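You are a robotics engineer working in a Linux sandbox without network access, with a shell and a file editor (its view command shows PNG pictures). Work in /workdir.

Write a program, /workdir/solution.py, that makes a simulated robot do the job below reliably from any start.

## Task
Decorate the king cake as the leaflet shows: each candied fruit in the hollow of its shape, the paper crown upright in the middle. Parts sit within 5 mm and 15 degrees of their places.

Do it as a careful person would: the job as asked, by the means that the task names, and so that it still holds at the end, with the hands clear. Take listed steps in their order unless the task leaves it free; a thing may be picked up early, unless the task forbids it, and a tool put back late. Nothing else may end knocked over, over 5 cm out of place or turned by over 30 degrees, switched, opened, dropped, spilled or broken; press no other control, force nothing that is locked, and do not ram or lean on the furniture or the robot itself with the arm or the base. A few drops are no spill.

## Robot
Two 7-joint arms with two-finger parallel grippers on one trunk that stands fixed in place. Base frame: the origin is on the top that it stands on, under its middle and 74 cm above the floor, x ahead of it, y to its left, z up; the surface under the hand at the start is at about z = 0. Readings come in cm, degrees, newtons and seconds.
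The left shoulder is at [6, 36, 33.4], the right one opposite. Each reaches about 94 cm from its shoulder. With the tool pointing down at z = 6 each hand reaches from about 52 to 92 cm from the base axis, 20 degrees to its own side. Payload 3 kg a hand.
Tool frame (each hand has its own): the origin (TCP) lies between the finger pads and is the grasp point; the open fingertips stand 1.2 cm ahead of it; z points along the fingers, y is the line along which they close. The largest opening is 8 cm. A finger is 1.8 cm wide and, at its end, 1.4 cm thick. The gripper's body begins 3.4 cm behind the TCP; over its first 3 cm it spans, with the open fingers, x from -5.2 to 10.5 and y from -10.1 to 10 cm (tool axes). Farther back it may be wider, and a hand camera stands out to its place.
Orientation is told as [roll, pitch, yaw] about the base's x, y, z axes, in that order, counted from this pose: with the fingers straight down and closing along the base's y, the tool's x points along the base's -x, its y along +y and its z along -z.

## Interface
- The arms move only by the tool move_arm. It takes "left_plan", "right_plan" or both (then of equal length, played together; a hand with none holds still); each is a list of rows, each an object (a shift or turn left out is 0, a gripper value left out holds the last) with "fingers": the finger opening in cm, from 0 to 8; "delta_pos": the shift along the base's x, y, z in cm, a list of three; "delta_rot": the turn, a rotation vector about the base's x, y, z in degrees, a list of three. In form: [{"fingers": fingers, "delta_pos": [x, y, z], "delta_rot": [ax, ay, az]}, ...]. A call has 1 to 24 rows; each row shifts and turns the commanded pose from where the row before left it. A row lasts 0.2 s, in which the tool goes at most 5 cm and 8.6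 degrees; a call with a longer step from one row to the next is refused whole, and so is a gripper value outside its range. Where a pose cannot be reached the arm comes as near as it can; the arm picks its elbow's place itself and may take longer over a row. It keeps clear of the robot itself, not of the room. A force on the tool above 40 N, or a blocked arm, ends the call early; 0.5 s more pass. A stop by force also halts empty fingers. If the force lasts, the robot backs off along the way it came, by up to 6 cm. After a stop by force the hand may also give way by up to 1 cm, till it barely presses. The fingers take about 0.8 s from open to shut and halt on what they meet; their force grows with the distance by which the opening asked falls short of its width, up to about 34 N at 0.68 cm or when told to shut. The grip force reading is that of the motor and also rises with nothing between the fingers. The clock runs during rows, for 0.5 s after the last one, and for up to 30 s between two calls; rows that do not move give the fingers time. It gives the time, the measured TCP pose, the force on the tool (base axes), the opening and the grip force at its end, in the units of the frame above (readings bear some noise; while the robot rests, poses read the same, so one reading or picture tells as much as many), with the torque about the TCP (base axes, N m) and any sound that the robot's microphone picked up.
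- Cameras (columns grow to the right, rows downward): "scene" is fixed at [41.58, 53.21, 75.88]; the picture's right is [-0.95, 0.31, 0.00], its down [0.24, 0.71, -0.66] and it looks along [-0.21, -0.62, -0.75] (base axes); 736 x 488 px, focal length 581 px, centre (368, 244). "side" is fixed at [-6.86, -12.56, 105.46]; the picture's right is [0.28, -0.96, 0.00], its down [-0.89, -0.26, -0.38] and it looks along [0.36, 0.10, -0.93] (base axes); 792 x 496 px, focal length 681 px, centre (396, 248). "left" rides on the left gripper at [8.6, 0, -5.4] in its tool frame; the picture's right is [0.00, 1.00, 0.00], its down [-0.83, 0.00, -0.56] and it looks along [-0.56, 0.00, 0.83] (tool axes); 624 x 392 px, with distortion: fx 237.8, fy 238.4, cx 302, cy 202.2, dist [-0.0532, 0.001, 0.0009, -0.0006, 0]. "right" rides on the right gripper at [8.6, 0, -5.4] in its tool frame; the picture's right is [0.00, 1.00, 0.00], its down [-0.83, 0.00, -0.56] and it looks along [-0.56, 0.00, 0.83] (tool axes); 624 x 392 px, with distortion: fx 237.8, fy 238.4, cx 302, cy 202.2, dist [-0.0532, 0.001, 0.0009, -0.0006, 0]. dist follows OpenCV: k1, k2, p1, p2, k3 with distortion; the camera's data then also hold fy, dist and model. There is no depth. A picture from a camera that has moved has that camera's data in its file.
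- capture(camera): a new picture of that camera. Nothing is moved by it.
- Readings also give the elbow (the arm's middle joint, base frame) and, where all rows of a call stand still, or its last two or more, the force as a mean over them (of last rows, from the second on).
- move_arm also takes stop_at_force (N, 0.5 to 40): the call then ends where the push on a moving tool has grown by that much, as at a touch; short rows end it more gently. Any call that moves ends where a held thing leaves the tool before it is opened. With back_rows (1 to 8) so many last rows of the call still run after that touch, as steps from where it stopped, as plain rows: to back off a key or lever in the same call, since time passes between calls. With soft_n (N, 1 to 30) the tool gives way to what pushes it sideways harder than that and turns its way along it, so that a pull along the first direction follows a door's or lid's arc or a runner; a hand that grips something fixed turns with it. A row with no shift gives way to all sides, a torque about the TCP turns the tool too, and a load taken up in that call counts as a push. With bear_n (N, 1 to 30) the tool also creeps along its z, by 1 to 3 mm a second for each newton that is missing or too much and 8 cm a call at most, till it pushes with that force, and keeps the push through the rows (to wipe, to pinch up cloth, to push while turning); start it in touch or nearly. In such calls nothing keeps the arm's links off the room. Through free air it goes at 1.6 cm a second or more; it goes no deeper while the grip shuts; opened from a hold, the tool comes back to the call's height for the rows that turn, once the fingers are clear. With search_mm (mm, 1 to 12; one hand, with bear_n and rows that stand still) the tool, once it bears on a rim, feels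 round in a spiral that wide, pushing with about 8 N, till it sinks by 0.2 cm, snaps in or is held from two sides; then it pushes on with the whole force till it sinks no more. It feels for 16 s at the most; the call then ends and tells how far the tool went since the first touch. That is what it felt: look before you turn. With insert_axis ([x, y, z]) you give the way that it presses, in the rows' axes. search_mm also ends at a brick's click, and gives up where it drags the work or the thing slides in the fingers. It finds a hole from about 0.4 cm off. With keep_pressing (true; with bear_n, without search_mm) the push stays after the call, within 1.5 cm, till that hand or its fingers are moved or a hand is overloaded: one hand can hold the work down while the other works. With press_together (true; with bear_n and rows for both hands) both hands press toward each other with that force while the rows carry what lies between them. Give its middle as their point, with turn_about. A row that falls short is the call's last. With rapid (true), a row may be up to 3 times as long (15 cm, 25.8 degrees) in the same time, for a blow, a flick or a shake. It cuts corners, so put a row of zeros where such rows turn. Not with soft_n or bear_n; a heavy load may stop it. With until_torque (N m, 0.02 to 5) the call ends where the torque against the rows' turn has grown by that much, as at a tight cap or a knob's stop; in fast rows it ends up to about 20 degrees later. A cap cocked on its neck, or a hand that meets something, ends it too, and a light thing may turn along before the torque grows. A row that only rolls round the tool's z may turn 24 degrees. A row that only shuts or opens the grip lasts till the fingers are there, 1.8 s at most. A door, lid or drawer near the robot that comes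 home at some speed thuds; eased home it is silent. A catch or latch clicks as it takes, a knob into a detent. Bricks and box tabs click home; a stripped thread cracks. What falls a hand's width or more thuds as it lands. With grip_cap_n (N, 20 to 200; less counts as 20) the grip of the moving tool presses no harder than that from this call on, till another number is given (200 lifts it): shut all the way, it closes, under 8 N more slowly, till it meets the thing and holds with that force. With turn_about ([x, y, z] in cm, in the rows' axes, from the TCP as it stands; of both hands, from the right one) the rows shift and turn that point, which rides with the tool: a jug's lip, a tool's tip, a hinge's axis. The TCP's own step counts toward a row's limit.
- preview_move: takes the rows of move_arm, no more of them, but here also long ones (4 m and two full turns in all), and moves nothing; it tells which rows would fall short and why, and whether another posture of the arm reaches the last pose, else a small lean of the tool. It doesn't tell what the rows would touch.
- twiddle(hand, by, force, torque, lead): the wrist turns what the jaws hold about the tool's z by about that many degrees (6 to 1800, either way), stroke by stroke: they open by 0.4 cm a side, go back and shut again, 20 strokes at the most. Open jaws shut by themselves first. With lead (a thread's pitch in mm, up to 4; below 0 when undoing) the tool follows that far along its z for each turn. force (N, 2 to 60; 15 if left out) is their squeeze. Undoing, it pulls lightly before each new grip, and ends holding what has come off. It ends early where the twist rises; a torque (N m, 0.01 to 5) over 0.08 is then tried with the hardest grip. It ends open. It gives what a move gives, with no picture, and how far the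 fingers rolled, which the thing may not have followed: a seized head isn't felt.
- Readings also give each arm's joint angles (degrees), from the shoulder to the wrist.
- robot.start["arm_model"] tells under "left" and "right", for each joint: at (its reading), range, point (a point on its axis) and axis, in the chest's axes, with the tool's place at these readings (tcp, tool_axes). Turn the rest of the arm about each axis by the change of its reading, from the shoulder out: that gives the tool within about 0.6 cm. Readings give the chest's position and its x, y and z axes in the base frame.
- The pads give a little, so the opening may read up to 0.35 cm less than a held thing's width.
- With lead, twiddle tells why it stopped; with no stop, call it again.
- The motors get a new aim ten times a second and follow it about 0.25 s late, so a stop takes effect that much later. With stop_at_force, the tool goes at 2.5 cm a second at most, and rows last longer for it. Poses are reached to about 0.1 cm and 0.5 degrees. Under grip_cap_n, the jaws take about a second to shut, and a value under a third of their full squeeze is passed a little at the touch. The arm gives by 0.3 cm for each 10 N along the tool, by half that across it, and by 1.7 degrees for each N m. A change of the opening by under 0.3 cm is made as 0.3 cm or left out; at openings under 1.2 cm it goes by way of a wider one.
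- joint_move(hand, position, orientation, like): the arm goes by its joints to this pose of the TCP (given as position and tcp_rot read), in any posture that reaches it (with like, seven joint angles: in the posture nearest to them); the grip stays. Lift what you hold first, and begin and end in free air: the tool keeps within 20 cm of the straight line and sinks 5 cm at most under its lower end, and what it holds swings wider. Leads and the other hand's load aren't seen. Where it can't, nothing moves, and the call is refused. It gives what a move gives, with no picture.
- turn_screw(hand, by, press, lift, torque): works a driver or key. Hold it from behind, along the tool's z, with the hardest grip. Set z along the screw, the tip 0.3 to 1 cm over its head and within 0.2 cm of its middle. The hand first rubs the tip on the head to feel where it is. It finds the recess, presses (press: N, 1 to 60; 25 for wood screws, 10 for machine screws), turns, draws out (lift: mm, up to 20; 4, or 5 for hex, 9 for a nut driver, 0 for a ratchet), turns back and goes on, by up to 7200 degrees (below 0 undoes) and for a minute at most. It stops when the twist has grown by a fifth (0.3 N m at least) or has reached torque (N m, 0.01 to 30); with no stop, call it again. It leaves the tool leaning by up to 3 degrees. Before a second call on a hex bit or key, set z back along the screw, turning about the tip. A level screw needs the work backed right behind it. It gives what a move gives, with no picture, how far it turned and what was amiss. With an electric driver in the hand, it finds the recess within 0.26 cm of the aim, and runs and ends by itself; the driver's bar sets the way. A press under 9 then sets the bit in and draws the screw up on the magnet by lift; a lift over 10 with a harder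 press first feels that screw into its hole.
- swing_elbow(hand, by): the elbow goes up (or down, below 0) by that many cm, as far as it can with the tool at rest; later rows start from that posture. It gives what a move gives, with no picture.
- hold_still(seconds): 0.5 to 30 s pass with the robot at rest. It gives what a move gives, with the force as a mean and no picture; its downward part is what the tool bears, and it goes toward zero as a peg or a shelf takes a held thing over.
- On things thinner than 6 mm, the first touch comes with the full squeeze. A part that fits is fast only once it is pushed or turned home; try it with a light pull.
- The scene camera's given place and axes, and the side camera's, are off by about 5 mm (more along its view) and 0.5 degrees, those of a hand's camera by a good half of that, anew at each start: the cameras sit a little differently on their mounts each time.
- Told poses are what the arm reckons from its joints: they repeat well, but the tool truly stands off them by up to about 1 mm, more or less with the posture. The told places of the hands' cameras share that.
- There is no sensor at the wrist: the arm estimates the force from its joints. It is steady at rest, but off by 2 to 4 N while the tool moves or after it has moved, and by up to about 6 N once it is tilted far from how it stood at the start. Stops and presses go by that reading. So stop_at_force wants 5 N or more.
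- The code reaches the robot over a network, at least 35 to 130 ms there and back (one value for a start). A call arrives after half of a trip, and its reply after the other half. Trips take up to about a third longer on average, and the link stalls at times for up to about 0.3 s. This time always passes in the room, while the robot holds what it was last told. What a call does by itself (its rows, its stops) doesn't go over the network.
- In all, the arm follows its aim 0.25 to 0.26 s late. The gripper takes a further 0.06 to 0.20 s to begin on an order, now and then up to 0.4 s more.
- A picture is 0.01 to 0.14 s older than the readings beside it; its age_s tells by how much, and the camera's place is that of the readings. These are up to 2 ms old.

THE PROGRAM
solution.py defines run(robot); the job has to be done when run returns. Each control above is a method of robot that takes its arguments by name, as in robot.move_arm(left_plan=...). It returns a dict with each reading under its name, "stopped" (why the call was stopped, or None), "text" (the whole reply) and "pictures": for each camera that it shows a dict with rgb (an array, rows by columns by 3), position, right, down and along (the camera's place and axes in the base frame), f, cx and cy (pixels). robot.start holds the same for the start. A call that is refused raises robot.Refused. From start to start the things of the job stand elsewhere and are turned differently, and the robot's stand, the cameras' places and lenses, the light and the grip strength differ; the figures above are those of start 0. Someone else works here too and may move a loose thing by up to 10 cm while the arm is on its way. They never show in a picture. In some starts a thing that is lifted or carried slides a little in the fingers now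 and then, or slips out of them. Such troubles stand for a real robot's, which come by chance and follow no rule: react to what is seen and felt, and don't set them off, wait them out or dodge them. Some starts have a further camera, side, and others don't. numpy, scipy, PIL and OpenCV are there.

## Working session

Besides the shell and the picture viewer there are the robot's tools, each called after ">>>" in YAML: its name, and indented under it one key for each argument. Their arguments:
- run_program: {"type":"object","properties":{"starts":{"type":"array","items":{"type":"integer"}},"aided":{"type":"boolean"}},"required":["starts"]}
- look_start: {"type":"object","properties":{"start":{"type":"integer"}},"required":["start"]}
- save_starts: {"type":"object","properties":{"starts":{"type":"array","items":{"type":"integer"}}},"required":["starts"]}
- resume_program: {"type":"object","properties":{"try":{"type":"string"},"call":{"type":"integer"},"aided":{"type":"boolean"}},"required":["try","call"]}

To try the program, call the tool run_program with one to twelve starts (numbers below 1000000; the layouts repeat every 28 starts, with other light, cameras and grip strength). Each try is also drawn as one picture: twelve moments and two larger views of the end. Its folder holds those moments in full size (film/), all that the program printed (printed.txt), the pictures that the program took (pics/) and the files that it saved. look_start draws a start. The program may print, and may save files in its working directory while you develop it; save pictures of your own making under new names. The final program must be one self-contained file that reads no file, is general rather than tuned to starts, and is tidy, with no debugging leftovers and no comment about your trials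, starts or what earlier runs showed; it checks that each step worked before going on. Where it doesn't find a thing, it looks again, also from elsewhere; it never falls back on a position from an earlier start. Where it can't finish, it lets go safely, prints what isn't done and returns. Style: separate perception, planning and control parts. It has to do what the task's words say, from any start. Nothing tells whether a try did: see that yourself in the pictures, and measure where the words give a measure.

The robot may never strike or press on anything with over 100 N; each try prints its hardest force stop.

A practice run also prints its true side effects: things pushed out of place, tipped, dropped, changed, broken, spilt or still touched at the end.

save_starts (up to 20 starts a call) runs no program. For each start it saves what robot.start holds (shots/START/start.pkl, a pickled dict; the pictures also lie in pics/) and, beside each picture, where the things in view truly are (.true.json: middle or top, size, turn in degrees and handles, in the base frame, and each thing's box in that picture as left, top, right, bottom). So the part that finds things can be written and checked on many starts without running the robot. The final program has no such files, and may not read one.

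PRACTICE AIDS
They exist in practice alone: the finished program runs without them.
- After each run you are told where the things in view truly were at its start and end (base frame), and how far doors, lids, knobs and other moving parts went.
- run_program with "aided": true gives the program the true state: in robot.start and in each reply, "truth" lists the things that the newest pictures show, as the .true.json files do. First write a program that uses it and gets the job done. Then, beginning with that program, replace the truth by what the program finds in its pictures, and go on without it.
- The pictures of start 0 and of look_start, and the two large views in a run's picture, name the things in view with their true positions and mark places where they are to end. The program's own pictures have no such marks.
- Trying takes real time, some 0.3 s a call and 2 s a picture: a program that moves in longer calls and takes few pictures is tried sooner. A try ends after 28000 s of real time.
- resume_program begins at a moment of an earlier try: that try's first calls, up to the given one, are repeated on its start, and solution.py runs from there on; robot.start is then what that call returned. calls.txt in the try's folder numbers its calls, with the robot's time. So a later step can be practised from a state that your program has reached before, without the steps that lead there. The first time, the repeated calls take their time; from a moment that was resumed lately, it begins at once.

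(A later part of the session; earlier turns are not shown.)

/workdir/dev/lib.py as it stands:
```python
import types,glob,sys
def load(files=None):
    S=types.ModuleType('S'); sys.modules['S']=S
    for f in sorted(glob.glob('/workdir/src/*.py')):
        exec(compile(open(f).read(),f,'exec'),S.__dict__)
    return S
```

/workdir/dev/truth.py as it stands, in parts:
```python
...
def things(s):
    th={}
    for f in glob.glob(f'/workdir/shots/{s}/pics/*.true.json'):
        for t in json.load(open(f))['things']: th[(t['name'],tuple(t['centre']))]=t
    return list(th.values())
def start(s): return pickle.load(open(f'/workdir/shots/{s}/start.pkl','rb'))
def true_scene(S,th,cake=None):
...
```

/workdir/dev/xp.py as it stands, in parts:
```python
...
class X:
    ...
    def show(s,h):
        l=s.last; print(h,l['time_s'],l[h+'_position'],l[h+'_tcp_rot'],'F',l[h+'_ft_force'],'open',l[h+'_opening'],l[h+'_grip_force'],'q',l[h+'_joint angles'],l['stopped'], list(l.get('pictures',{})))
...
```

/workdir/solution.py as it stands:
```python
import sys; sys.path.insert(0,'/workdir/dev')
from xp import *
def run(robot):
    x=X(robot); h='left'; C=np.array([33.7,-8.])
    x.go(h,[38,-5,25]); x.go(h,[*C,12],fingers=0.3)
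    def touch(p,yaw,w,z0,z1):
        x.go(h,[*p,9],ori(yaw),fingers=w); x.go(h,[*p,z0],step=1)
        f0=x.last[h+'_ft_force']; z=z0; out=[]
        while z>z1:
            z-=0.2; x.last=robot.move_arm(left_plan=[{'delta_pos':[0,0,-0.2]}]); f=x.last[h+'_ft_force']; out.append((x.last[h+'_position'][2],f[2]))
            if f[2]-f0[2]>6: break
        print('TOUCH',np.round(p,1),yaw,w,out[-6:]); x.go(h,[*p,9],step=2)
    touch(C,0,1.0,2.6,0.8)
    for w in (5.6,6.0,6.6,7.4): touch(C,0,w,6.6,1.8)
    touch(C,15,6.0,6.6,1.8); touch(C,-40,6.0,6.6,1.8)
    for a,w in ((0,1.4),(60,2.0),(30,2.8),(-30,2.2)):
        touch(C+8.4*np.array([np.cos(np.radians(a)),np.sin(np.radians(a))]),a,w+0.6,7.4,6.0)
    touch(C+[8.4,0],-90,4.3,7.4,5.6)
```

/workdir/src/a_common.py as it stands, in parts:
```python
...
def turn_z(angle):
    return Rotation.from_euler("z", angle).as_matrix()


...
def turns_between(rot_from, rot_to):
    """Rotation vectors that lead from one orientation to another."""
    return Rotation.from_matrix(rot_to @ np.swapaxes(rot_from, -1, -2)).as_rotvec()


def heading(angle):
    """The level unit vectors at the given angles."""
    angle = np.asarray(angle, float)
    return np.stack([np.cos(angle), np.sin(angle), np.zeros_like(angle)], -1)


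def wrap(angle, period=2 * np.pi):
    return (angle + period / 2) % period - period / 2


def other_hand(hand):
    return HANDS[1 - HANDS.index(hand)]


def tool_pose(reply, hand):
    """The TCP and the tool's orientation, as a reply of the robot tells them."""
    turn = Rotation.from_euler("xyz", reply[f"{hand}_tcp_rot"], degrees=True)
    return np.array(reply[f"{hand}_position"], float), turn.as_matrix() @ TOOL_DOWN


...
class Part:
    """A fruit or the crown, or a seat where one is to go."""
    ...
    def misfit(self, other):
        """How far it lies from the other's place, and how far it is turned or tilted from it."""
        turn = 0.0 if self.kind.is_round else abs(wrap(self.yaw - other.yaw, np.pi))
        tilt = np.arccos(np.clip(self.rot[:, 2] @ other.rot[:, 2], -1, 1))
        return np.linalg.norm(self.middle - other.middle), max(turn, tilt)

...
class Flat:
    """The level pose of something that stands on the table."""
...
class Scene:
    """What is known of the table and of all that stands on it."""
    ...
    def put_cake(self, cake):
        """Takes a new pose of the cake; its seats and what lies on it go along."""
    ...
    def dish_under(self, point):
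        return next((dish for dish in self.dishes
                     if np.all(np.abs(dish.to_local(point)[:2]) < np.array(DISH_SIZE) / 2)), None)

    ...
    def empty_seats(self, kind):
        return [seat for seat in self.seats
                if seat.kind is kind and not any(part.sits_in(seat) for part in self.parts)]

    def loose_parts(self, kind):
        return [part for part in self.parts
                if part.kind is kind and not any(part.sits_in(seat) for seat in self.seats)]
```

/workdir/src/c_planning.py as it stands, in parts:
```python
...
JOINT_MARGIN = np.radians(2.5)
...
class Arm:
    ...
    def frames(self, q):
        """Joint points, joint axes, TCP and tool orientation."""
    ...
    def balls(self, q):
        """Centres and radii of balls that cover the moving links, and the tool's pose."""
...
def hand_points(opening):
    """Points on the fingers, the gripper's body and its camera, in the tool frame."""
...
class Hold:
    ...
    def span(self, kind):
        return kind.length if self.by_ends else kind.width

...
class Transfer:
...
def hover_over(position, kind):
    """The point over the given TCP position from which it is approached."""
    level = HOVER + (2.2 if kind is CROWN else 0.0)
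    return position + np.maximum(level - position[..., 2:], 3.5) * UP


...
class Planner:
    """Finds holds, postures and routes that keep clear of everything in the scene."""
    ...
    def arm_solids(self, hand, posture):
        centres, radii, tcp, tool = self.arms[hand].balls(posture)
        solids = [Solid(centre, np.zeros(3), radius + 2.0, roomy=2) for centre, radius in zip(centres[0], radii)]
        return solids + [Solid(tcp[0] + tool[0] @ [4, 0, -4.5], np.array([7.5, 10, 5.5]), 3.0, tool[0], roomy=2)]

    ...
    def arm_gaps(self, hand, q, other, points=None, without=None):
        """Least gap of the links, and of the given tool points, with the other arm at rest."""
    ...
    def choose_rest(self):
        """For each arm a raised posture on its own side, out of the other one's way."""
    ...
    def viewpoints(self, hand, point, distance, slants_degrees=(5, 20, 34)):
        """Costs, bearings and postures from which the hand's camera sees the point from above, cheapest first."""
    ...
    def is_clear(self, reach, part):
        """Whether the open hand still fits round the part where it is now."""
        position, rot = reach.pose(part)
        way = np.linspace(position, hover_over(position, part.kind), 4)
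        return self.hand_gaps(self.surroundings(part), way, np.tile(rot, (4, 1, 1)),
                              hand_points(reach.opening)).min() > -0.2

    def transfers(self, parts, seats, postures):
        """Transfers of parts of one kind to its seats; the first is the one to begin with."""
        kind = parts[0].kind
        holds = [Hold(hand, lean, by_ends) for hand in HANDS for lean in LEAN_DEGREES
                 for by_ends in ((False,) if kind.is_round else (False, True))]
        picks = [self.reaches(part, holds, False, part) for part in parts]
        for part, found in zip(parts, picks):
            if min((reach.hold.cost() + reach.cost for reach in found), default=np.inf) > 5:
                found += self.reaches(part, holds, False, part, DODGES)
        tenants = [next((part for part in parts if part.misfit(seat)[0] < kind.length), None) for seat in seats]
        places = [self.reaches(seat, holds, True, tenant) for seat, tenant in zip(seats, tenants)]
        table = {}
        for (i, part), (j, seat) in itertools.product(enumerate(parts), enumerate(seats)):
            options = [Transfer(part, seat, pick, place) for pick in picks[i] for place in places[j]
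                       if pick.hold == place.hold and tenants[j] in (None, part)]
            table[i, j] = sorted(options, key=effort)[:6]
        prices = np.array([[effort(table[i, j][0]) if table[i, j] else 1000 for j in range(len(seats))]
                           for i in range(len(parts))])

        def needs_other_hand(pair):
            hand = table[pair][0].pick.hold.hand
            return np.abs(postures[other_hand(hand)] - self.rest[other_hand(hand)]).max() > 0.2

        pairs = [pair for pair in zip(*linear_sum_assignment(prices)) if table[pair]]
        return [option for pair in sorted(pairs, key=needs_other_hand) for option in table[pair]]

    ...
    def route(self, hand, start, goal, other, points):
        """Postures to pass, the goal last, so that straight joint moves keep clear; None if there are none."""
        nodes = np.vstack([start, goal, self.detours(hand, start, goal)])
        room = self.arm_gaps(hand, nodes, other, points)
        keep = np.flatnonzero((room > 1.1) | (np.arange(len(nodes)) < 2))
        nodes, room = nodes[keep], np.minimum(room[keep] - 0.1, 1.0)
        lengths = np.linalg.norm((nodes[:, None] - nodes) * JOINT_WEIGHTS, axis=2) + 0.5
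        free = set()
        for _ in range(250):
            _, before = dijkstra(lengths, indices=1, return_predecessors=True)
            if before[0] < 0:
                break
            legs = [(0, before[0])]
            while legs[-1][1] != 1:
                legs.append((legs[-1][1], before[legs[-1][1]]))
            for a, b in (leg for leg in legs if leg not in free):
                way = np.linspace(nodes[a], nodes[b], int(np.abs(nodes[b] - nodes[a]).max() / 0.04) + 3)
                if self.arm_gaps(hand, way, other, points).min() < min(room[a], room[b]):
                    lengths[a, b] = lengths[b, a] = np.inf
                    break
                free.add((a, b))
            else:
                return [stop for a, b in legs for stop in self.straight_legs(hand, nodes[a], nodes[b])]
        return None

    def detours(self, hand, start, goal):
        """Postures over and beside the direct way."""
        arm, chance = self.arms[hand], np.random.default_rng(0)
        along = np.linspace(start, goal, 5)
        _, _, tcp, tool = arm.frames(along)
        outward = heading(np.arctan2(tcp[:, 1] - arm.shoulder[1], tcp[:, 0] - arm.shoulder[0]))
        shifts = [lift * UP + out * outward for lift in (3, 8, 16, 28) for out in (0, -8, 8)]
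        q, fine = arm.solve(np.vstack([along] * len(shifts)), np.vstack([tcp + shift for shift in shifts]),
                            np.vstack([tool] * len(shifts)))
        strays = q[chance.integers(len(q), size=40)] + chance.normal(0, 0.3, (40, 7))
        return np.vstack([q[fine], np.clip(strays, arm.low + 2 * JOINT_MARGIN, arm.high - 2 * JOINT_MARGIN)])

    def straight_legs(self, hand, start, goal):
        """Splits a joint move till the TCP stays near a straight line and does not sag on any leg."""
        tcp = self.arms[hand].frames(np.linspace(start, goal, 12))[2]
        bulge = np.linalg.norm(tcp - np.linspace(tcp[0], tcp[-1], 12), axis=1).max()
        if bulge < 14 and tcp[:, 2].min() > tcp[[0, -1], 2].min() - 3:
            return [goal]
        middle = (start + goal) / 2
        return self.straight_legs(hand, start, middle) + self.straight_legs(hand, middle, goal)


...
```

```bash
cd /workdir && export OMP_NUM_THREADS=1 && cat > dev/dbg1.py <<'E'
import sys,time,itertools; sys.path.insert(0,'dev')
import lib,truth,numpy as np
S=lib.load(); np.set_printoptions(precision=1,suppress=True,linewidth=200)
def why(P,h,a,b,o,pts):
    way=np.linspace(a,b,12); arm=P.arms[h]; c,r,tcp,tool=arm.balls(way)
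    print('  from',np.degrees(a),tcp[0],'to',np.degrees(b),tcp[-1],'other',np.degrees(o),P.arms[S.other_hand(h)].frames(o)[2])
    print('  gaps',P.arm_gaps(h,way,o,pts),'no other',P.arm_gaps(h,way,None,pts))
    n=P.detours(h,a,b); print('  nodes',len(n),(P.arm_gaps(h,n,o,pts)>1.1).sum())
for s in map(int,sys.argv[1:]):
    sc=truth.true_scene(S,truth.things(s),truth.CAKE.get(s)); P=S.Planner(truth.start(s),sc)
    P.choose_rest(); q=dict(P.rest); print(s,sc.cake.xy,sc.leaflets[0])
    for k in S.LEAFLET_STEPS:
        while sc.empty_seats(k):
            T=P.transfers(sc.loose_parts(k),sc.empty_seats(k),q)
            t=T[0]; h=t.pick.hold; o=S.other_hand(h.hand); q[o]=P.rest[o]
            for a,b,w in ((q[h.hand],t.pick.posture,t.pick.opening),(t.pick.posture,t.place.posture,k.width)):
                if not P.route(h.hand,a,b,q[o],S.hand_points(w)): print(k.name,h); why(P,h.hand,a,b,q[o],S.hand_points(w))
            t.part.foot=t.seat.foot; t.part.rot=t.seat.rot; q[h.hand]=t.place.posture
E
python3 dev/dbg1.py 2 18 19
```

```text
2 [33.7  7. ] Flat(xy=array([52.1,  9.1]), yaw=np.float64(-0.05235987755982996))
pumpkin strip Hold(hand='right', lean_degrees=0, by_ends=False)
  from [-36.7 -24.   33.2 135.2  14.1  65.9  78.3] [ 50. -36.  36.] to [ 52.5  51.1  18.4  77.1 -17.5  54.6 -99.3] [36.1 31.4 10.6] other [-40.  -19.9   0.  135.6  -0.   64.3  90. ] [[39.7 64.3 36. ]]
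  gaps [1.4 1.2 1.1 1.  0.9 0.9 1.  1.  0.8 1.4 1.6 1.7] no other [1.4 1.2 1.1 1.  0.9 0.9 1.  1.  0.8 1.4 1.6 1.8]
  nodes 92 36
paper crown Hold(hand='left', lean_degrees=-10, by_ends=False)
  from [  36.2   -1.3    0.7  159.5   -2.6   31.7 -185.7] [33.7 15.4 10.6] to [ 73.1  54.1   1.9  68.2   1.9  48.2 -18. ] [ 26.8 -40.7  12.8] other [-36.7 -24.   33.2 135.2  14.1  65.9  78.3] [[ 50. -36.  36.]]
  gaps [ 3.   3.   3.   3.   2.7  2.2 -0.2 -2.3 -2.  -1.  -1.   0.3] no other [3.  3.  3.  3.  2.7 2.8 3.  3.  3.  3.  2.8 1.6]
  nodes 93 43
paper crown Hold(hand='left', lean_degrees=-10, by_ends=False)
  from [ 73.1  54.1   1.9  68.2   1.9  48.2 -18. ] [ 26.8 -40.7  12.8] to [ 48.4  -1.5  -2.4 162.3  -1.6   9.2   2.6] [33.7  7.  12.8] other [-36.7 -24.   33.2 135.2  14.1  65.9  78.3] [[ 50. -36.  36.]]
  gaps [ 0.3 -0.6 -0.7 -0.4 -1.1 -0.4  1.1  2.7  3.   3.   3.   3. ] no other [1.6 2.6 3.  3.  3.  3.  3.  3.  3.  3.  3.  3. ]
  nodes 94 42
18 [28.7  7. ] Flat(xy=array([48.2, -0.6]), yaw=np.float64(0.01745329251994332))
orange Hold(hand='right', lean_degrees=42, by_ends=False)
  from [-36.7 -24.   33.2 135.2  14.1  65.9  78.4] [ 50. -36.  36.] to [58.8 64.  16.6 55.6 21.  85.  43.4] [21.9 33.5 10.6] other [-40.  -19.8   0.  135.5   0.   64.3 -90. ] [[39.7 64.3 36. ]]
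  gaps [ 1.4  1.   0.1 -0.3 -0.3 -0.3 -0.3  0.3  1.3  1.5  1.8  1.7] no other [ 1.4  1.   0.1 -0.3 -0.3 -0.3 -0.3  0.3  1.3  1.5  1.8  2.1]
  nodes 86 23
pumpkin strip Hold(hand='right', lean_degrees=20, by_ends=False)
  from [-36.7 -24.   33.2 135.2  14.1  65.9  78.4] [ 50. -36.  36.] to [ 37.5  55.7  42.   80.7 -20.7  71.   71.8] [27.4 27.4 10.6] other [-40.  -19.8   0.  135.5   0.   64.3 -90. ] [[39.7 64.3 36. ]]
  gaps [1.4 1.2 0.6 0.3 0.4 0.9 0.9 1.  1.  1.1 1.3 1.4] no other [1.4 1.2 0.6 0.3 0.4 0.9 0.9 1.  1.  1.1 1.3 1.4]
  nodes 94 23
cherry Hold(hand='right', lean_degrees=-10, by_ends=False)
  from [-36.7 -24.   33.2 135.2  14.1  65.9  78.4] [ 50. -36.  36.] to [  51.2   56.4   23.9   69.1  -11.9   61.1 -104.7] [32.8 33.7 10.6] other [-40.  -19.8   0.  135.5   0.   64.3 -90. ] [[39.7 64.3 36. ]]
  gaps [ 1.4  1.   0.7  0.2 -0.2 -0.1 -0.3  0.4 -0.7  1.1  1.6  1.4] no other [ 1.4  1.   0.7  0.2 -0.2 -0.1 -0.3  0.4 -0.7  1.1  1.6  1.8]
  nodes 90 27
paper crown Hold(hand='left', lean_degrees=20, by_ends=False)
  from [-40.  -19.8   0.  135.5   0.   64.3 -90. ] [39.7 64.3 36. ] to [ 68.4  49.8   7.7  77.5  15.8  42.7 113.1] [ 24.2 -39.5  12.8] other [-36.7 -24.   33.2 135.2  14.1  65.9  78.4] [[ 50. -36.  36.]]
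  gaps [ 3.   3.   1.3 -0.5 -1.9 -2.6 -2.4 -1.3 -0.6 -2.  -4.2  0.7] no other [ 3.   3.   1.3 -0.5 -1.9 -2.6 -2.4 -1.3 -0.1  2.6  3.   1.3]
  nodes 93 31
paper crown Hold(hand='left', lean_degrees=20, by_ends=False)
  from [ 68.4  49.8   7.7  77.5  15.8  42.7 113.1] [ 24.2 -39.5  12.8] to [ 51.9   0.   -4.5 152.2  21.4  43.7  29.8] [28.8  7.  12.8] other [-36.7 -24.   33.2 135.2  14.1  65.9  78.4] [[ 50. -36.  36.]]
  gaps [ 0.7  0.4 -0.5 -1.2 -1.4 -0.3  1.4  3.   3.   3.   3.   3. ] no other [1.3 2.5 3.  3.  3.  3.  3.  3.  3.  3.  3.  3. ]
  nodes 95 38
19 [28.7  7. ] Flat(xy=array([47.8,  6.6]), yaw=np.float64(-0.03490658503988664))
orange Hold(hand='right', lean_degrees=0, by_ends=False)
  from [-36.7 -24.   33.2 135.2  14.2  65.9  78.3] [ 50. -36.  36.] to [63.5 53.8  0.  69.4  0.  56.8 81.5] [39.8 31.9 10.6] other [-40.  -19.9  -0.  135.6   0.   64.3   0. ] [[39.7 64.3 36. ]]
  gaps [ 1.4  1.   0.  -0.7 -1.3 -1.5 -1.3 -0.7 -0.4 -0.3  1.9  2.2] no other [ 1.4  1.   0.  -0.7 -1.3 -1.5 -1.3 -0.7 -0.4 -0.3  1.9  2.2]
  nodes 90 26
fig Hold(hand='right', lean_degrees=-20, by_ends=False)
  from [-36.7 -24.   33.2 135.2  14.2  65.9  78.3] [ 50. -36.  36.] to [ 36.7  52.7  39.5  90.3 -16.8  40.8 -65. ] [28.1 32.7 10.6] other [-40.  -19.9  -0.  135.6   0.   64.3   0. ] [[39.7 64.3 36. ]]
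  gaps [ 1.4  1.1  0.7  0.7  0.4  0.7  0.3 -0.6  0.5  1.1  1.3  1.4] no other [ 1.4  1.1  0.7  0.7  0.4  0.7  0.3 -0.6  0.5  1.1  1.3  1.4]
  nodes 97 22
```

```bash
cd /workdir && python3 - <<'E'
s=open('src/c_planning.py').read()
s=s.replace("keep = np.flatnonzero((room > 1.1) |","keep = np.flatnonzero((room > 0.9) |").replace("np.minimum(room[keep] - 0.1, 1.0)","np.minimum(0.8 * room[keep], 0.7)").replace("for _ in range(250):","for _ in range(400):")
a=s.index('        strays = q[chance'); b=s.index('    def straight_legs')
s=s[:a]+'''        bearings = arm.sense * np.arctan2(outward[:, 1], outward[:, 0])
        upright = [(bearing, upper, 0, elbow, 0, np.pi - upper - elbow, roll)
                   for bearing, roll in zip(bearings, along[:, 6])
                   for upper, elbow in np.radians([(-15, 135), (0, 125), (0, 100), (20, 110), (20, 80), (40, 70)])]
        q = np.vstack([q[fine], upright])
        strays = q[chance.integers(len(q), size=30)] + chance.normal(0, 0.3, (30, 7))
        return np.clip(np.vstack([q, strays]), arm.low + 2 * JOINT_MARGIN, arm.high - 2 * JOINT_MARGIN)

'''+s[b:]
s=s.replace("radius + 2.0, roomy=2) for","radius + 2.0, roomy=3) for").replace("3.0, tool[0], roomy=2)]","3.0, tool[0], roomy=3)]")
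s=s.replace('''            options = [Transfer(part, seat, pick, place) for pick in picks[i] for place in places[j]
                       if pick.hold == place.hold and tenants[j] in (None, part)]
            table[i, j] = sorted(options, key=effort)[:6]
''','''            options = sorted((Transfer(part, seat, pick, place) for pick in picks[i] for place in places[j]
                              if pick.hold == place.hold and tenants[j] in (None, part)), key=effort)
            by_hand = [[option for option in options if option.pick.hold.hand == hand][:3] for hand in HANDS]
            table[i, j] = sorted(sum(by_hand, []), key=effort)
''')
open('src/c_planning.py','w').write(s)
s=open('dev/feas.py').read()
s=s.replace('''            t=T[0]; h=t.pick.hold; o=S.other_hand(h.hand); q[o]=P.rest[o]
            r0=P.route(h.hand,q[h.hand],t.pick.posture,q[o],S.hand_points(t.pick.opening))
            rt=P.route(h.hand,t.pick.posture,t.place.posture,q[o],S.hand_points(k.width))
''','''            for t in T:
                h=t.pick.hold; o=S.other_hand(h.hand)
                r0=P.route(h.hand,q[h.hand],t.pick.posture,P.rest[o],S.hand_points(t.pick.opening))
                rt=r0 and P.route(h.hand,t.pick.posture,t.place.posture,P.rest[o],S.hand_points(k.width))
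                if rt: break
                out.append('x')
            if not P.route(o,q[o],P.rest[o],q[h.hand],S.hand_points(3)): out.append('NOPARK')
            q[o]=P.rest[o]
''')
open('dev/feas.py','w').write(s)
E
export OMP_NUM_THREADS=1; (python3 dev/feas.py 0 1 2 3 4 5 6 7 8 9 10 11 12 13 > dev/f1.txt 2>&1 & python3 dev/feas.py 14 15 16 17 18 19 20 21 22 23 24 25 26 27 > dev/f2.txt 2>&1; wait); cat dev/f1.txt dev/f2.txt
```

```text
0 r+0:1a2 r+10:5 l+0:1 | l+10:3 r+0:1a2 r+0:1 | r+0:2 r+0:1 l-10:2a2 | l+20:4 r+0:1a2 r+0:1 | r+30:12a2/2 | 15s
1 r-10:3a2 r+0:1 l+10:4a2 | l-10:3 r+0:1a2 r+20:3 | r+0:1 l-10:2a2 l+0:1 | l-10:4 r+0:1a2 r+0:1 | r+0:4 | 15s
2 l+20:4 l+10:2 l+0:1 | l+0:1 l+0:1/2 r+0:1a2/2 | r-10:3a2/2 l+0:1a2 l+0:1 | l-10:3 l+0:1 l-10:2 | x x x r+30:10a2 | 17s
3 r+42:11a2 r+0:2 l+10:3a2 | l+0:1 r+0:2a2 r+0:1 | r+0:1 r-10:3 l+0:1a2 | l+0:1 r-10:3a2 r-20:4 | l+10:5a2 | 15s
4 r+20:3a2 r+0:1 l+10:3a2/2 | l+10:2 r+0:1a2 r+0:1 | r+0:1 r-10:3 l+0:1a2 | l+0:1 r+0:1a2 r+0:1 | r+20:5 | 15s
5 r+30:6a2/2 r+0:1 l+0:1a2 | l-10:2 l+0:1/2 r+0:1a2 | r-10:2 l+0:2a2 l+0:1 | l-10:3 r+0:1a2 r+10:3 | r+0:4 | 14s
6 l+0:5a2/2 r+0:3 r+0:1/2 | r-10:2a2/2 r+0:1/2 l+0:1a2 | r+0:1 r+30:5a3 r+0:1 | l+10:2a2 l+10:2 l-20:4 | l-10:6a2/2 | 16s
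7 r+20:4a2 r+0:1 l+0:2a2 | l+0:1 l+0:1 r+0:1a2 | r-20:4 l+0:1a2 l+0:1 | l-10:3 r+0:1a2 r+10:2 | r-10:9 | 13s
8 r+20:3a2/2 r+0:2 l+10:3a3/2 | l+0:1 r+0:1a2 r+0:1 | r+0:1 r-10:3 l+0:1a2 | l+0:1 r+0:1a2 r+0:2a2 | r-10:5/2 | 15s
9 l+0:1 l+10:3 r-10:2 | r+30:7 r+0:1 l+0:1 | l+10:2 r+0:1 r-10:3 | r+0:1 l-10:3 l+0:1a2 | r+20:6a2 | 15s
10 r+0:2a2/2 l+0:2a2 l+0:1 | l+0:1 l+10:2 r+0:1a2 | r+0:2 l+0:1a2 l+0:1 | l-10:2 l+0:1 r+0:1a2 | x x x r+30:9 | 18s
11 l+0:2 l+10:3 r+10:3 | r+30:7 r+0:1 l+0:1 | l+10:2 r+0:2 r+20:3 | r+10:2 l-10:3a2 l+0:1a2 | r+20:5a2/2 | 15s
12 l+20:3 l+0:2 l+0:1 | l+0:1 r+0:1a2 r+10:2 | r+0:1 l+0:1a2 l+0:1 | l+0:1 l+0:1 l+0:2 | r+0:4/2 | 14s
13 l+10:2 l+0:1 r+20:4 | r+30:5 r+0:1 l+0:1 | l+20:3 r+10:3 r+0:1 | r+30:5 l+0:1 l+0:1 | r+20:8a2 | 15s
14 r-10:2a2/2 l+0:2a3 l+0:2 | l-10:2 l-10:2 r+0:1a2 | r+0:2 l+0:1a2 l+0:1 | l+0:1 l+0:1 r+0:1a2 | x x x r+30:8 | 19s
15 r+20:4a2/2 l+10:3a2 l+0:1 | l+0:1 r+0:1a2 r+0:1 | r+0:1 r+0:1 l+0:1a2 | l+0:1 r+0:1a2 r+0:2a2 | r-10:4a2/2 | 15s
16 r+20:5a2 r+0:1 l+0:2a2 | l+0:1 l-10:2 r+0:1a2 | r+10:2 l+0:1a2 l+0:1 | l-10:2 r+0:1a2 r+10:2 | r+20:5 | 15s
17 r+20:9a2/2 r+10:4 r+0:1 | r+0:1 r+0:1 l+0:1a2 | l+0:2 r+0:1 r+10:2 | r+0:1 r-10:2 l-10:3a2 | r+0:4 | 15s
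18 l+42:9 l+10:3 r+0:3a2 | r+20:5a2 r+0:2a2 l+0:1a2 | l+0:1 r+0:1 r+20:3 | r-10:2a2/2 r+20:4 l+0:1a2 | x x x r+42:10 | 21s
19 l+30:5 l+0:1 r+0:2a2 | r+0:1a2/2 l+0:1a2 l-10:2 | l+0:1 l+0:1 r-20:4a3/2 | r-10:2a2/2 l+0:2a3 l+0:2/2 | l+30:10a2/2 | 16s
20 l+0:1 l+10:3 r+10:3 | r+20:7 r+0:1 l+0:1 | l+10:2 r+10:3 r+0:1 | r+0:2 l-10:3 l+0:1a2 | r+20:5 | 14s
21 r+30:6a2 r+0:4 r+0:2 | r+20:4 r+0:1 l+0:2/2 | l-20:4a2/2 r+0:1 r+0:1 | r+20:4 r+0:1 l+0:1a2 | r+20:5 | 14s
22 r+10:2a2 l+0:1a3 l+0:1 | l+0:1 l-10:2 r+0:1a2 | r+0:1 l+0:2a2 l+0:1 | l+0:1 l+0:1a2 r+0:1a2 | r+20:5 | 15s
23 r+30:7a2/2 r+20:5 r+0:1 | r+0:2 r+10:2 l+0:1a2 | l-10:2 r+10:2 r-20:5 | r+0:1 r-10:3 x x x r+30:6 | l+0:5a2 | 18s
24 r+0:2a2 r+0:3 l+0:1 | l+0:1 l+10:5 r+0:1/2 | r+0:1 l+0:2 l+10:2 | l-20:3 r+0:1a2 r+0:1 | r+20:5 | 14s
25 r+0:2a2 r+10:3 r+0:1 | r+0:1 r+0:1 l-20:3a2 | l+10:2 r+0:1 r+0:1 | r+0:1 r+0:1 l-20:4a2 | r+0:4 | 14s
26 r+20:5a2/2 r+0:1 l+10:2a2 | l+0:1 r+0:1a2 r+0:1 | r+0:2 r+0:1 l+0:1a2 | l+0:1 r+0:2a2 r-10:2 | r+0:4a2/2 | 14s
27 r+10:2a2 l+0:2a3 l+0:1 | l+0:1 l-10:3/2 r+0:1a2 | r+10:2 r+0:1 l+0:1a2 | l+0:1 l+0:1 r+0:1a2 | r+0:4a2 | 15s
```

```bash
cd /workdir && cat > src/d_control.py <<'E'


# ======================================================================================
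# Control
# ======================================================================================

TOUCH_FORCE = 7.0
LEAST_SQUEEZE = 1.0
BITES = (0.1, 0.2, 0.3, 0.4)    # each step adds about 4 N, and fruit dents from 7 N on


class Mishap(Exception):
    """A step did not work as planned."""


class Hands:
    """Moves the arms, works the fingers and keeps the latest readings."""

    def __init__(self, robot):
        self.robot, self.reply = robot, robot.start
        self.aims = {hand: self.pose(hand) for hand in HANDS}

    def pose(self, hand):
        return tool_pose(self.reply, hand)

    def posture(self, hand):
        return np.radians(self.reply[f"{hand}_joint angles"])

    def opening(self, hand):
        return self.reply[f"{hand}_opening"]

    def squeeze(self, hand):
        return self.reply[f"{hand}_grip_force"]

    def picture(self, camera):
        return self.robot.capture(camera=camera)["pictures"][camera]

    def move(self, hand, points, rot=None, step=2.5, feel=False):
        """Leads the TCP straight through the points; the turn is made on the way to the first."""
        position, start_rot = self.aims[hand]
        rot = start_rot if rot is None else rot
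        turn, rows = np.degrees(turns_between(start_rot, rot)), []
        for point in points:
            count = int(np.ceil(max(np.linalg.norm(point - position) / step, np.linalg.norm(turn) / 6, 0.01)))
            rows += [{"delta_pos": ((point - position) / count).tolist(), "delta_rot": (turn / count).tolist()}] * count
            position, turn = point, np.zeros(3)
        guard = {"stop_at_force": TOUCH_FORCE} if feel else {}
        for first in range(0, len(rows), 24):
            self.call("move_arm", **{f"{hand}_plan": rows[first:first + 24]}, **guard)
            if self.reply["stopped"]:
                break
        self.check_arrival(hand, position, rot)

    def joint_move(self, hand, position, rot, posture):
        orientation = Rotation.from_matrix(rot @ TOOL_DOWN).as_euler("xyz", degrees=True)
        self.call("joint_move", hand=hand, position=position.tolist(), orientation=orientation.tolist(),
                  like=np.degrees(posture).tolist())
        self.check_arrival(hand, position, rot)

    def check_arrival(self, hand, position, rot):
        there, there_rot = self.pose(hand)
        miss = np.linalg.norm(there - position) + 8 * np.linalg.norm(turns_between(there_rot, rot))
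        self.aims[hand] = (position, rot) if miss < 0.4 and not self.reply["stopped"] else (there, there_rot)
        if self.reply["stopped"] or miss > 1.0:
            raise Mishap(f"the {hand} hand did not get there: {self.reply['stopped'] or 'it fell short'}")

    def set_fingers(self, hand, opening):
        if abs(self.opening(hand) - opening) > 0.05:
            self.call("move_arm", **{f"{hand}_plan": [{"fingers": round(float(opening), 2)}]})

    def grip_gently(self, hand, width):
        """Shuts the fingers just under the width, a little tighter at each try, till they bear on the part."""
        for bite in BITES:
            self.set_fingers(hand, width - bite)
            if self.squeeze(hand) > LEAST_SQUEEZE:
                return
            self.set_fingers(hand, width + 0.4)
        raise Mishap("the fingers met nothing")

    def call(self, control, **arguments):
        try:
            self.reply = getattr(self.robot, control)(**arguments)
        except self.robot.Refused as refusal:
            raise Mishap(f"{control} was refused: {refusal}") from refusal
E
cat > src/e_job.py <<'E'


# ======================================================================================
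# The job
# ======================================================================================

TRIES_PER_STEP = 12
CAKE_VIEW_DISTANCE = 24.0
TABLE_VIEW_DISTANCE = 32.0


class Job:
    """Surveys the table, then works through the leaflet's steps and checks each of them."""

    def __init__(self, robot):
        self.start = robot.start
        self.scene = Scene()
        self.hands = Hands(robot)
        self.planner = Planner(robot.start, self.scene)
        self.eyes = Perception(self.scene, robot.start)

    # ---- moving and looking ----------------------------------------------------------

    def look(self, camera):
        return self.eyes.view(self.hands.picture(camera), camera, self.hands.reply)

    def route(self, hand, goal, load=None):
        points = hand_points(self.hands.opening(hand))
        if load:
            points = np.vstack([points, load.points()[::4]])
        return self.planner.route(hand, self.hands.posture(hand), goal, self.hands.posture(other_hand(hand)), points)

    def travel(self, hand, goal, load=None):
        """Brings the arm into a posture along a clear route; load is the held part in the tool frame."""
        if np.abs(self.hands.posture(hand) - goal).max() < 0.06:
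            return
        stops = self.route(hand, goal, load)
        if stops is None:
            raise Mishap(f"the {hand} arm has no clear route")
        for stop in stops:
            _, _, position, rot = self.planner.arms[hand].frames(stop)
            self.hands.joint_move(hand, position[0], rot[0], stop)

    def park(self, hand):
        self.travel(hand, self.planner.rest[hand])

    def rise(self, hand, level):
        position, _ = self.hands.aims[hand]
        if position[2] < level - 0.3:
            self.hands.move(hand, [np.append(position[:2], level)])

    def look_from(self, hand, viewpoints):
        """A picture from the first of the viewpoints that the arm gets to, and that viewpoint's bearing."""
        self.park(other_hand(hand))
        for _, bearing, posture in viewpoints[:4]:
            try:
                self.travel(hand, posture)
            except Mishap:
                continue
            return self.look(hand), bearing
        raise Mishap(f"the {hand} hand has no place to look from")

    def look_at(self, point, distance, hands=HANDS):
        """A picture of the point from the hand that has it easiest."""
        options = {hand: self.planner.viewpoints(hand, point, distance) for hand in hands}
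        hand = min(options, key=lambda hand: options[hand][0][0] if options[hand] else np.inf)
        return self.look_from(hand, options[hand])[0]

    # ---- the survey ------------------------------------------------------------------

    def survey(self):
        views = [self.eyes.view(picture, camera, self.start) for camera, picture in self.start["pictures"].items()]
        for hand in HANDS:
            self.rise(hand, HIGH_LEVEL)
            views.append(self.look(hand))
        if not self.eyes.find_cake(views):
            raise Mishap("the cake is not to be seen")
        self.eyes.map_table(views)
        self.planner.choose_rest()
        for hand in HANDS:
            self.park(hand)
        for hand, side in zip(HANDS, (1, -1)):
            views = self.circle_cake(hand)
            self.eyes.calibrate(hand, views)
            views.append(self.look_at(np.append(self.scene.cake.xy + [0, 30 * side], 0), TABLE_VIEW_DISTANCE, [hand]))
            self.eyes.map_table(views)
            self.eyes.spot_parts(views[-1])
        self.planner.choose_rest()

    def circle_cake(self, hand):
        """Pictures of the cake from bearings as far apart as the arm allows."""
        views, bearings = [], []
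        middle = np.append(self.scene.cake.xy, CAKE_TOP)
        for distance in (CAKE_VIEW_DISTANCE + 4, CAKE_VIEW_DISTANCE, CAKE_VIEW_DISTANCE - 4):
            def price(viewpoint):
                apart = min((abs(wrap(viewpoint[1] - bearing)) for bearing in bearings), default=0)
                return viewpoint[0] - 2.5 * apart
            view, bearing = self.look_from(hand, sorted(self.planner.viewpoints(hand, middle, distance), key=price))
            views.append(view)
            bearings.append(bearing)
        return views

    def search(self, kind):
        for hand in HANDS:
            self.park(hand)
        for camera in self.start["pictures"]:
            self.eyes.spot_parts(self.look(camera))

    # ---- one part --------------------------------------------------------------------

    def choose_transfer(self, kind):
        postures = {hand: self.hands.posture(hand) for hand in HANDS}
        for option in self.planner.transfers(self.scene.loose_parts(kind), self.scene.empty_seats(kind), postures):
            hand = option.pick.hold.hand
            rest, points = self.planner.rest[other_hand(hand)], hand_points(option.pick.opening)
            legs = ((postures[hand], option.pick.posture), (option.pick.posture, option.place.posture))
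            if all(self.planner.route(hand, start, goal, rest, points) for start, goal in legs):
                return option
        raise Mishap(f"no hand can bring a {kind.name} to its place")

    def pick_up(self, part, reach):
        """Closes in on the part, looking at each stage, and lifts it. Gives its pose in the tool frame."""
        hand, kind = reach.hold.hand, part.kind
        self.park(other_hand(hand))
        self.hands.set_fingers(hand, reach.opening)
        self.travel(hand, reach.posture)
        self.sight(part, reach, leeway=2.5)
        position, rot = reach.pose(part)
        above = max(kind.height, FIG.height) + 0.5 - kind.grip_level
        self.hands.move(hand, [np.append(position[:2], self.hands.aims[hand][0][2]), position + above * UP], rot)
        self.sight(part, reach, leeway=1.0)
        position, rot = reach.pose(part)
        self.hands.move(hand, [position + above * UP, position], rot, feel=True)
        self.sight(part, reach, leeway=0.5)
        self.hands.grip_gently(hand, reach.hold.span(kind))
        position, rot = self.hands.pose(hand)
        load = Part(kind, rot.T @ (part.foot - position) * [1, 0, 1], rot.T @ part.rot)
        self.scene.parts.remove(part)
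        self.hands.move(hand, [hover_over(position, kind)], step=2.0)
        return self.check_load(self.look(hand), hand, load)

    def sight(self, part, reach, leeway):
        """Looks at the part and its neighbours again, and makes sure that the reach still suits."""
        before, view = replace(part), self.look(reach.hold.hand)
        found = self.eyes.measure(view, part)
        self.eyes.spot_parts(view)
        shift, turn = part.misfit(before)
        if not found or shift > leeway or turn > 0.45:
            raise Mishap(f"the {part.kind.name} is not where it was")
        if not self.planner.is_clear(reach, part):
            raise Mishap(f"there is no room for the fingers at the {part.kind.name}")

    def check_load(self, view, hand, load):
        seen = self.eyes.measure_held(view, self.hands.pose(hand), load)
        if seen is None:
            raise Mishap(f"the {load.kind.name} is not in the hand")
        return seen

    def set_down(self, load, seat, reach):
        hand, kind = reach.hold.hand, seat.kind
        self.travel(hand, reach.posture, load)
        view = self.look(hand)
        if not self.eyes.follow_cake(view):
            raise Mishap("the cake is not where it was")
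        load = self.check_load(view, hand, load)
        position, rot = self.release_pose(load, seat, reach)
        self.hands.move(hand, [np.append(position[:2], self.hands.aims[hand][0][2]), position + 1.2 * UP], rot, 1.5)
        load = self.check_load(self.look(hand), hand, load)
        position, rot = self.release_pose(load, seat, reach)
        self.hands.move(hand, [position + 1.2 * UP, position], rot, feel=True)
        self.hands.set_fingers(hand, reach.opening)
        part = replace(seat)
        self.scene.parts.append(part)
        self.hands.move(hand, [hover_over(position, kind) + UP], step=1.5)
        if not self.eyes.measure(self.look(hand), part):
            raise Mishap(f"the {kind.name} is not where it was set down")

    @staticmethod
    def release_pose(load, seat, reach):
        position, rot = reach.pose(seat)
        middle = position + rot @ load.middle
        return position + (seat.middle - middle) * [1, 1, 0], rot

    # ---- the whole -------------------------------------------------------------------

    def do_step(self, kind):
        for _ in range(TRIES_PER_STEP):
            if not self.scene.empty_seats(kind):
                return
            try:
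                if not self.scene.loose_parts(kind):
                    self.search(kind)
                    continue
                transfer = self.choose_transfer(kind)
                self.set_down(self.pick_up(transfer.part, transfer.pick), transfer.seat, transfer.place)
            except Mishap as mishap:
                print(f"Trying again: {mishap}.")
                self.recover()

    def recover(self):
        for hand in HANDS:
            if self.hands.squeeze(hand) > 0.5:
                self.hands.set_fingers(hand, self.hands.opening(hand) + 0.7)
            self.rise(hand, HOVER + 2)

    def run(self):
        self.survey()
        for kind in LEAFLET_STEPS:
            self.do_step(kind)
        for hand in HANDS:
            self.park(hand)


def run(robot):
    Job(robot).run()
E
cat > src/b_perception.py <<'E'


# ======================================================================================
# Perception
# ======================================================================================

class Perception:
    def __init__(self, scene, start):
        self.scene = scene
E
cat > dev/hooks.py <<'E'


# ---------------- development hooks (never part of the final program) ----------------
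import pickle, sys, time, traceback
np.set_printoptions(precision=2, suppress=True, linewidth=200)
KINDS = {'candied orange': ORANGE, 'candied cherry': CHERRY, 'candied fig': FIG, 'candied pumpkin strip': STRIP, 'paper crown': CROWN}

class Logged:
    def __init__(s, robot):
        s.r = robot; s.start = robot.start; s.Refused = robot.Refused; s.n = 0; s.log = []; s.last = robot.start; s.truth = robot.start.get('truth'); s.notes = []
    def __getattr__(s, name):
        def call(**kw):
            stack = [f.name for f in traceback.extract_stack()[:-1] if not f.name.startswith(('<', '_'))]
            s.n += 1
            try: r = getattr(s.r, name)(**kw)
            except s.Refused as e:
                s.log.append(dict(n=s.n, name=name, kw=kw, stack=stack, refused=str(e))); raise
            if name != 'capture': s.last = r
            else: s.truth = r.get('truth')
            e = dict(n=s.n, name=name, kw=kw, stack=stack, truth=r.get('truth'), read={k: v for k, v in s.last.items() if k not in ('pictures', 'truth', 'arm_model')})
            if name == 'capture': e['cam'] = {k: v for k, v in r['pictures'][kw['camera']].items() if k != 'rgb'}
            s.log.append(e)
            return r
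        return call

def true_part(t):
    c = np.array(t['centre'], float); k = KINDS[t['name']]
    return Part(k, c - k.height / 2 * UP, turn_z(np.radians(t['yaw'])))

class TruePerception:
    def __init__(s, scene, start):
        s.scene = scene; s.start = start
    def view(s, picture, camera, reply):
        return LOG.truth
    def find_cake(s, views):
        for t in sum(views, []):
            if t['name'] == 'king cake': s.scene.put_cake(Flat(np.array(t['centre'][:2]), np.radians(t['yaw'] + 90))); return True
        c = np.array([t['centre'] for t in s.start['truth'] if t['name'].startswith('cand')])
        s.scene.put_cake(Flat(np.array([33.7, (c[:, 1].min() + c[:, 1].max()) / 2]), 0.)); return True
    def map_table(s, views):
        sc = s.scene
        for t in sum(views, []):
            c = np.array(t['centre'][:2], float); y = np.radians(t['yaw'] + 90)
            if t['name'] == 'king cake': sc.put_cake(Flat(c, y))
            if t['name'] == 'fruit dish' and not sc.dish_under(np.append(c, 0)): sc.dishes.append(Flat(c, y))
            if t['name'] == 'leaflet' and abs(c[1] - sc.cake.xy[1]) < 20: sc.leaflets = [Flat(c - 9.65 * heading(y)[:2], y)]
        if not sc.leaflets: sc.leaflets = [Flat(sc.cake.xy + [16, 2], 0.)]
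        sc.far_edge = sc.cake.xy[0] + 39; sc.right_edge = sc.cake.xy[1] - 60; sc.left_edge = sc.cake.xy[1] + 50
        if not sc.parts: s.spot_parts(s.start['truth'])
    def calibrate(s, hand, views): s.map_table(views)
    def follow_cake(s, view):
        s.map_table([view]); return True
    def set(s, p, q):
        p.foot = q.foot
        if p.kind is CROWN: p.rot = turn_z(p.yaw + wrap(q.yaw - p.yaw, np.pi / 4))
        elif not p.kind.is_round: p.rot = turn_z(p.yaw + wrap(q.yaw - p.yaw, np.pi))
    def spot_parts(s, view):
        for k in LEAFLET_STEPS:
            seen = [true_part(t) for t in view if KINDS.get(t['name']) is k]; known = [p for p in s.scene.parts if p.kind is k]
            if not seen: continue
            D = np.array([[min(np.linalg.norm(a.foot - b.foot), 12) for b in known] for a in seen]).reshape(len(seen), len(known))
            used = set()
            for i, j in zip(*linear_sum_assignment(D)):
                if D[i, j] < 2 or len(known) == (1 if k is CROWN else 3): s.set(known[j], seen[i]); used.add(i)
            s.scene.parts += [p for i, p in enumerate(seen) if i not in used]
    def measure(s, view, part):
        seen = [true_part(t) for t in view if KINDS.get(t['name']) is part.kind]
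        q = min(seen, key=lambda q: np.linalg.norm(q.foot - part.foot), default=None)
        if q is None or np.linalg.norm(q.foot - part.foot) > 3: print('   truth does not show', part.kind.name, part.foot, None if q is None else q.foot); return q is None and part.foot[2] > 4
        s.set(part, q); return True
    def measure_held(s, view, pose, load):
        p, R = pose; m = p + R @ load.middle
        seen = [t for t in view if KINDS.get(t['name']) is load.kind and np.linalg.norm(t['centre'] - m) < 2]
        if not seen: print('   held not in truth'); return load if LOG.last['left_grip_force'] + LOG.last['right_grip_force'] > 0.8 else None
        d = np.array(seen[0]['centre']) - m
        if np.linalg.norm(d) > 0.2 or seen[0]['tilt'] > 5: print('   SLIDE', load.kind.name, R.T @ d, 'tilt', seen[0]['tilt'], 'call', LOG.n)
        return Part(load.kind, load.foot + R.T @ d, load.rot)

def _traced(cls, name, show):
    plain = getattr(cls, name)
    def f(self, *a, **k):
        r = plain(self, *a, **k); show(self, r, *a); return r
    setattr(cls, name, f)
_traced(Job, 'choose_transfer', lambda j, t, k: print(f"#{LOG.n} {k.name[:6]} {t.pick.hold.hand[0]}{t.pick.hold.lean_degrees:+d}{'E' * t.pick.hold.by_ends} c{t.cost:.0f} {t.part.foot[:2]}", end=' '))
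_traced(Hands, 'grip_gently', lambda h, r, hand, w: print(f"grip {h.opening(hand)} {h.squeeze(hand)}N", end=' '))
def _placed(j, r, load, seat, reach):
    p = j.scene.parts[-1]; print('off', p.middle - seat.middle, round(np.degrees(p.misfit(seat)[1])))
_traced(Job, 'set_down', _placed)

def run(robot):
    global LOG, Perception
    LOG = Logged(robot); t0 = time.process_time()
    if TRUE_EYES: Perception = TruePerception
    job = Job(LOG)
    try: job.run()
    except Exception: traceback.print_exc(file=sys.stdout)
    finally:
        print('calls', LOG.n, 'pics', sum(e['name'] == 'capture' for e in LOG.log), 'cpu', round(time.process_time() - t0), 'sim', LOG.last['time_s'])
        pickle.dump(dict(log=LOG.log, start={k: v for k, v in robot.start.items() if k != 'pictures'}), open('log.pkl', 'wb'))
E
cat > dev/build.sh <<'E'
#!/bin/bash
# usage: build.sh final | dev | true
cd /workdir; cat src/*.py > solution.py
case $1 in
 dev) cat dev/hooks.py >> solution.py; echo "TRUE_EYES = False" >> solution.py;;
 true) cat dev/hooks.py >> solution.py; echo "TRUE_EYES = True" >> solution.py;;
esac
python3 -m py_compile solution.py && wc -l solution.py
E
chmod +x dev/build.sh; dev/build.sh true
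```

```text
1166 solution.py
```

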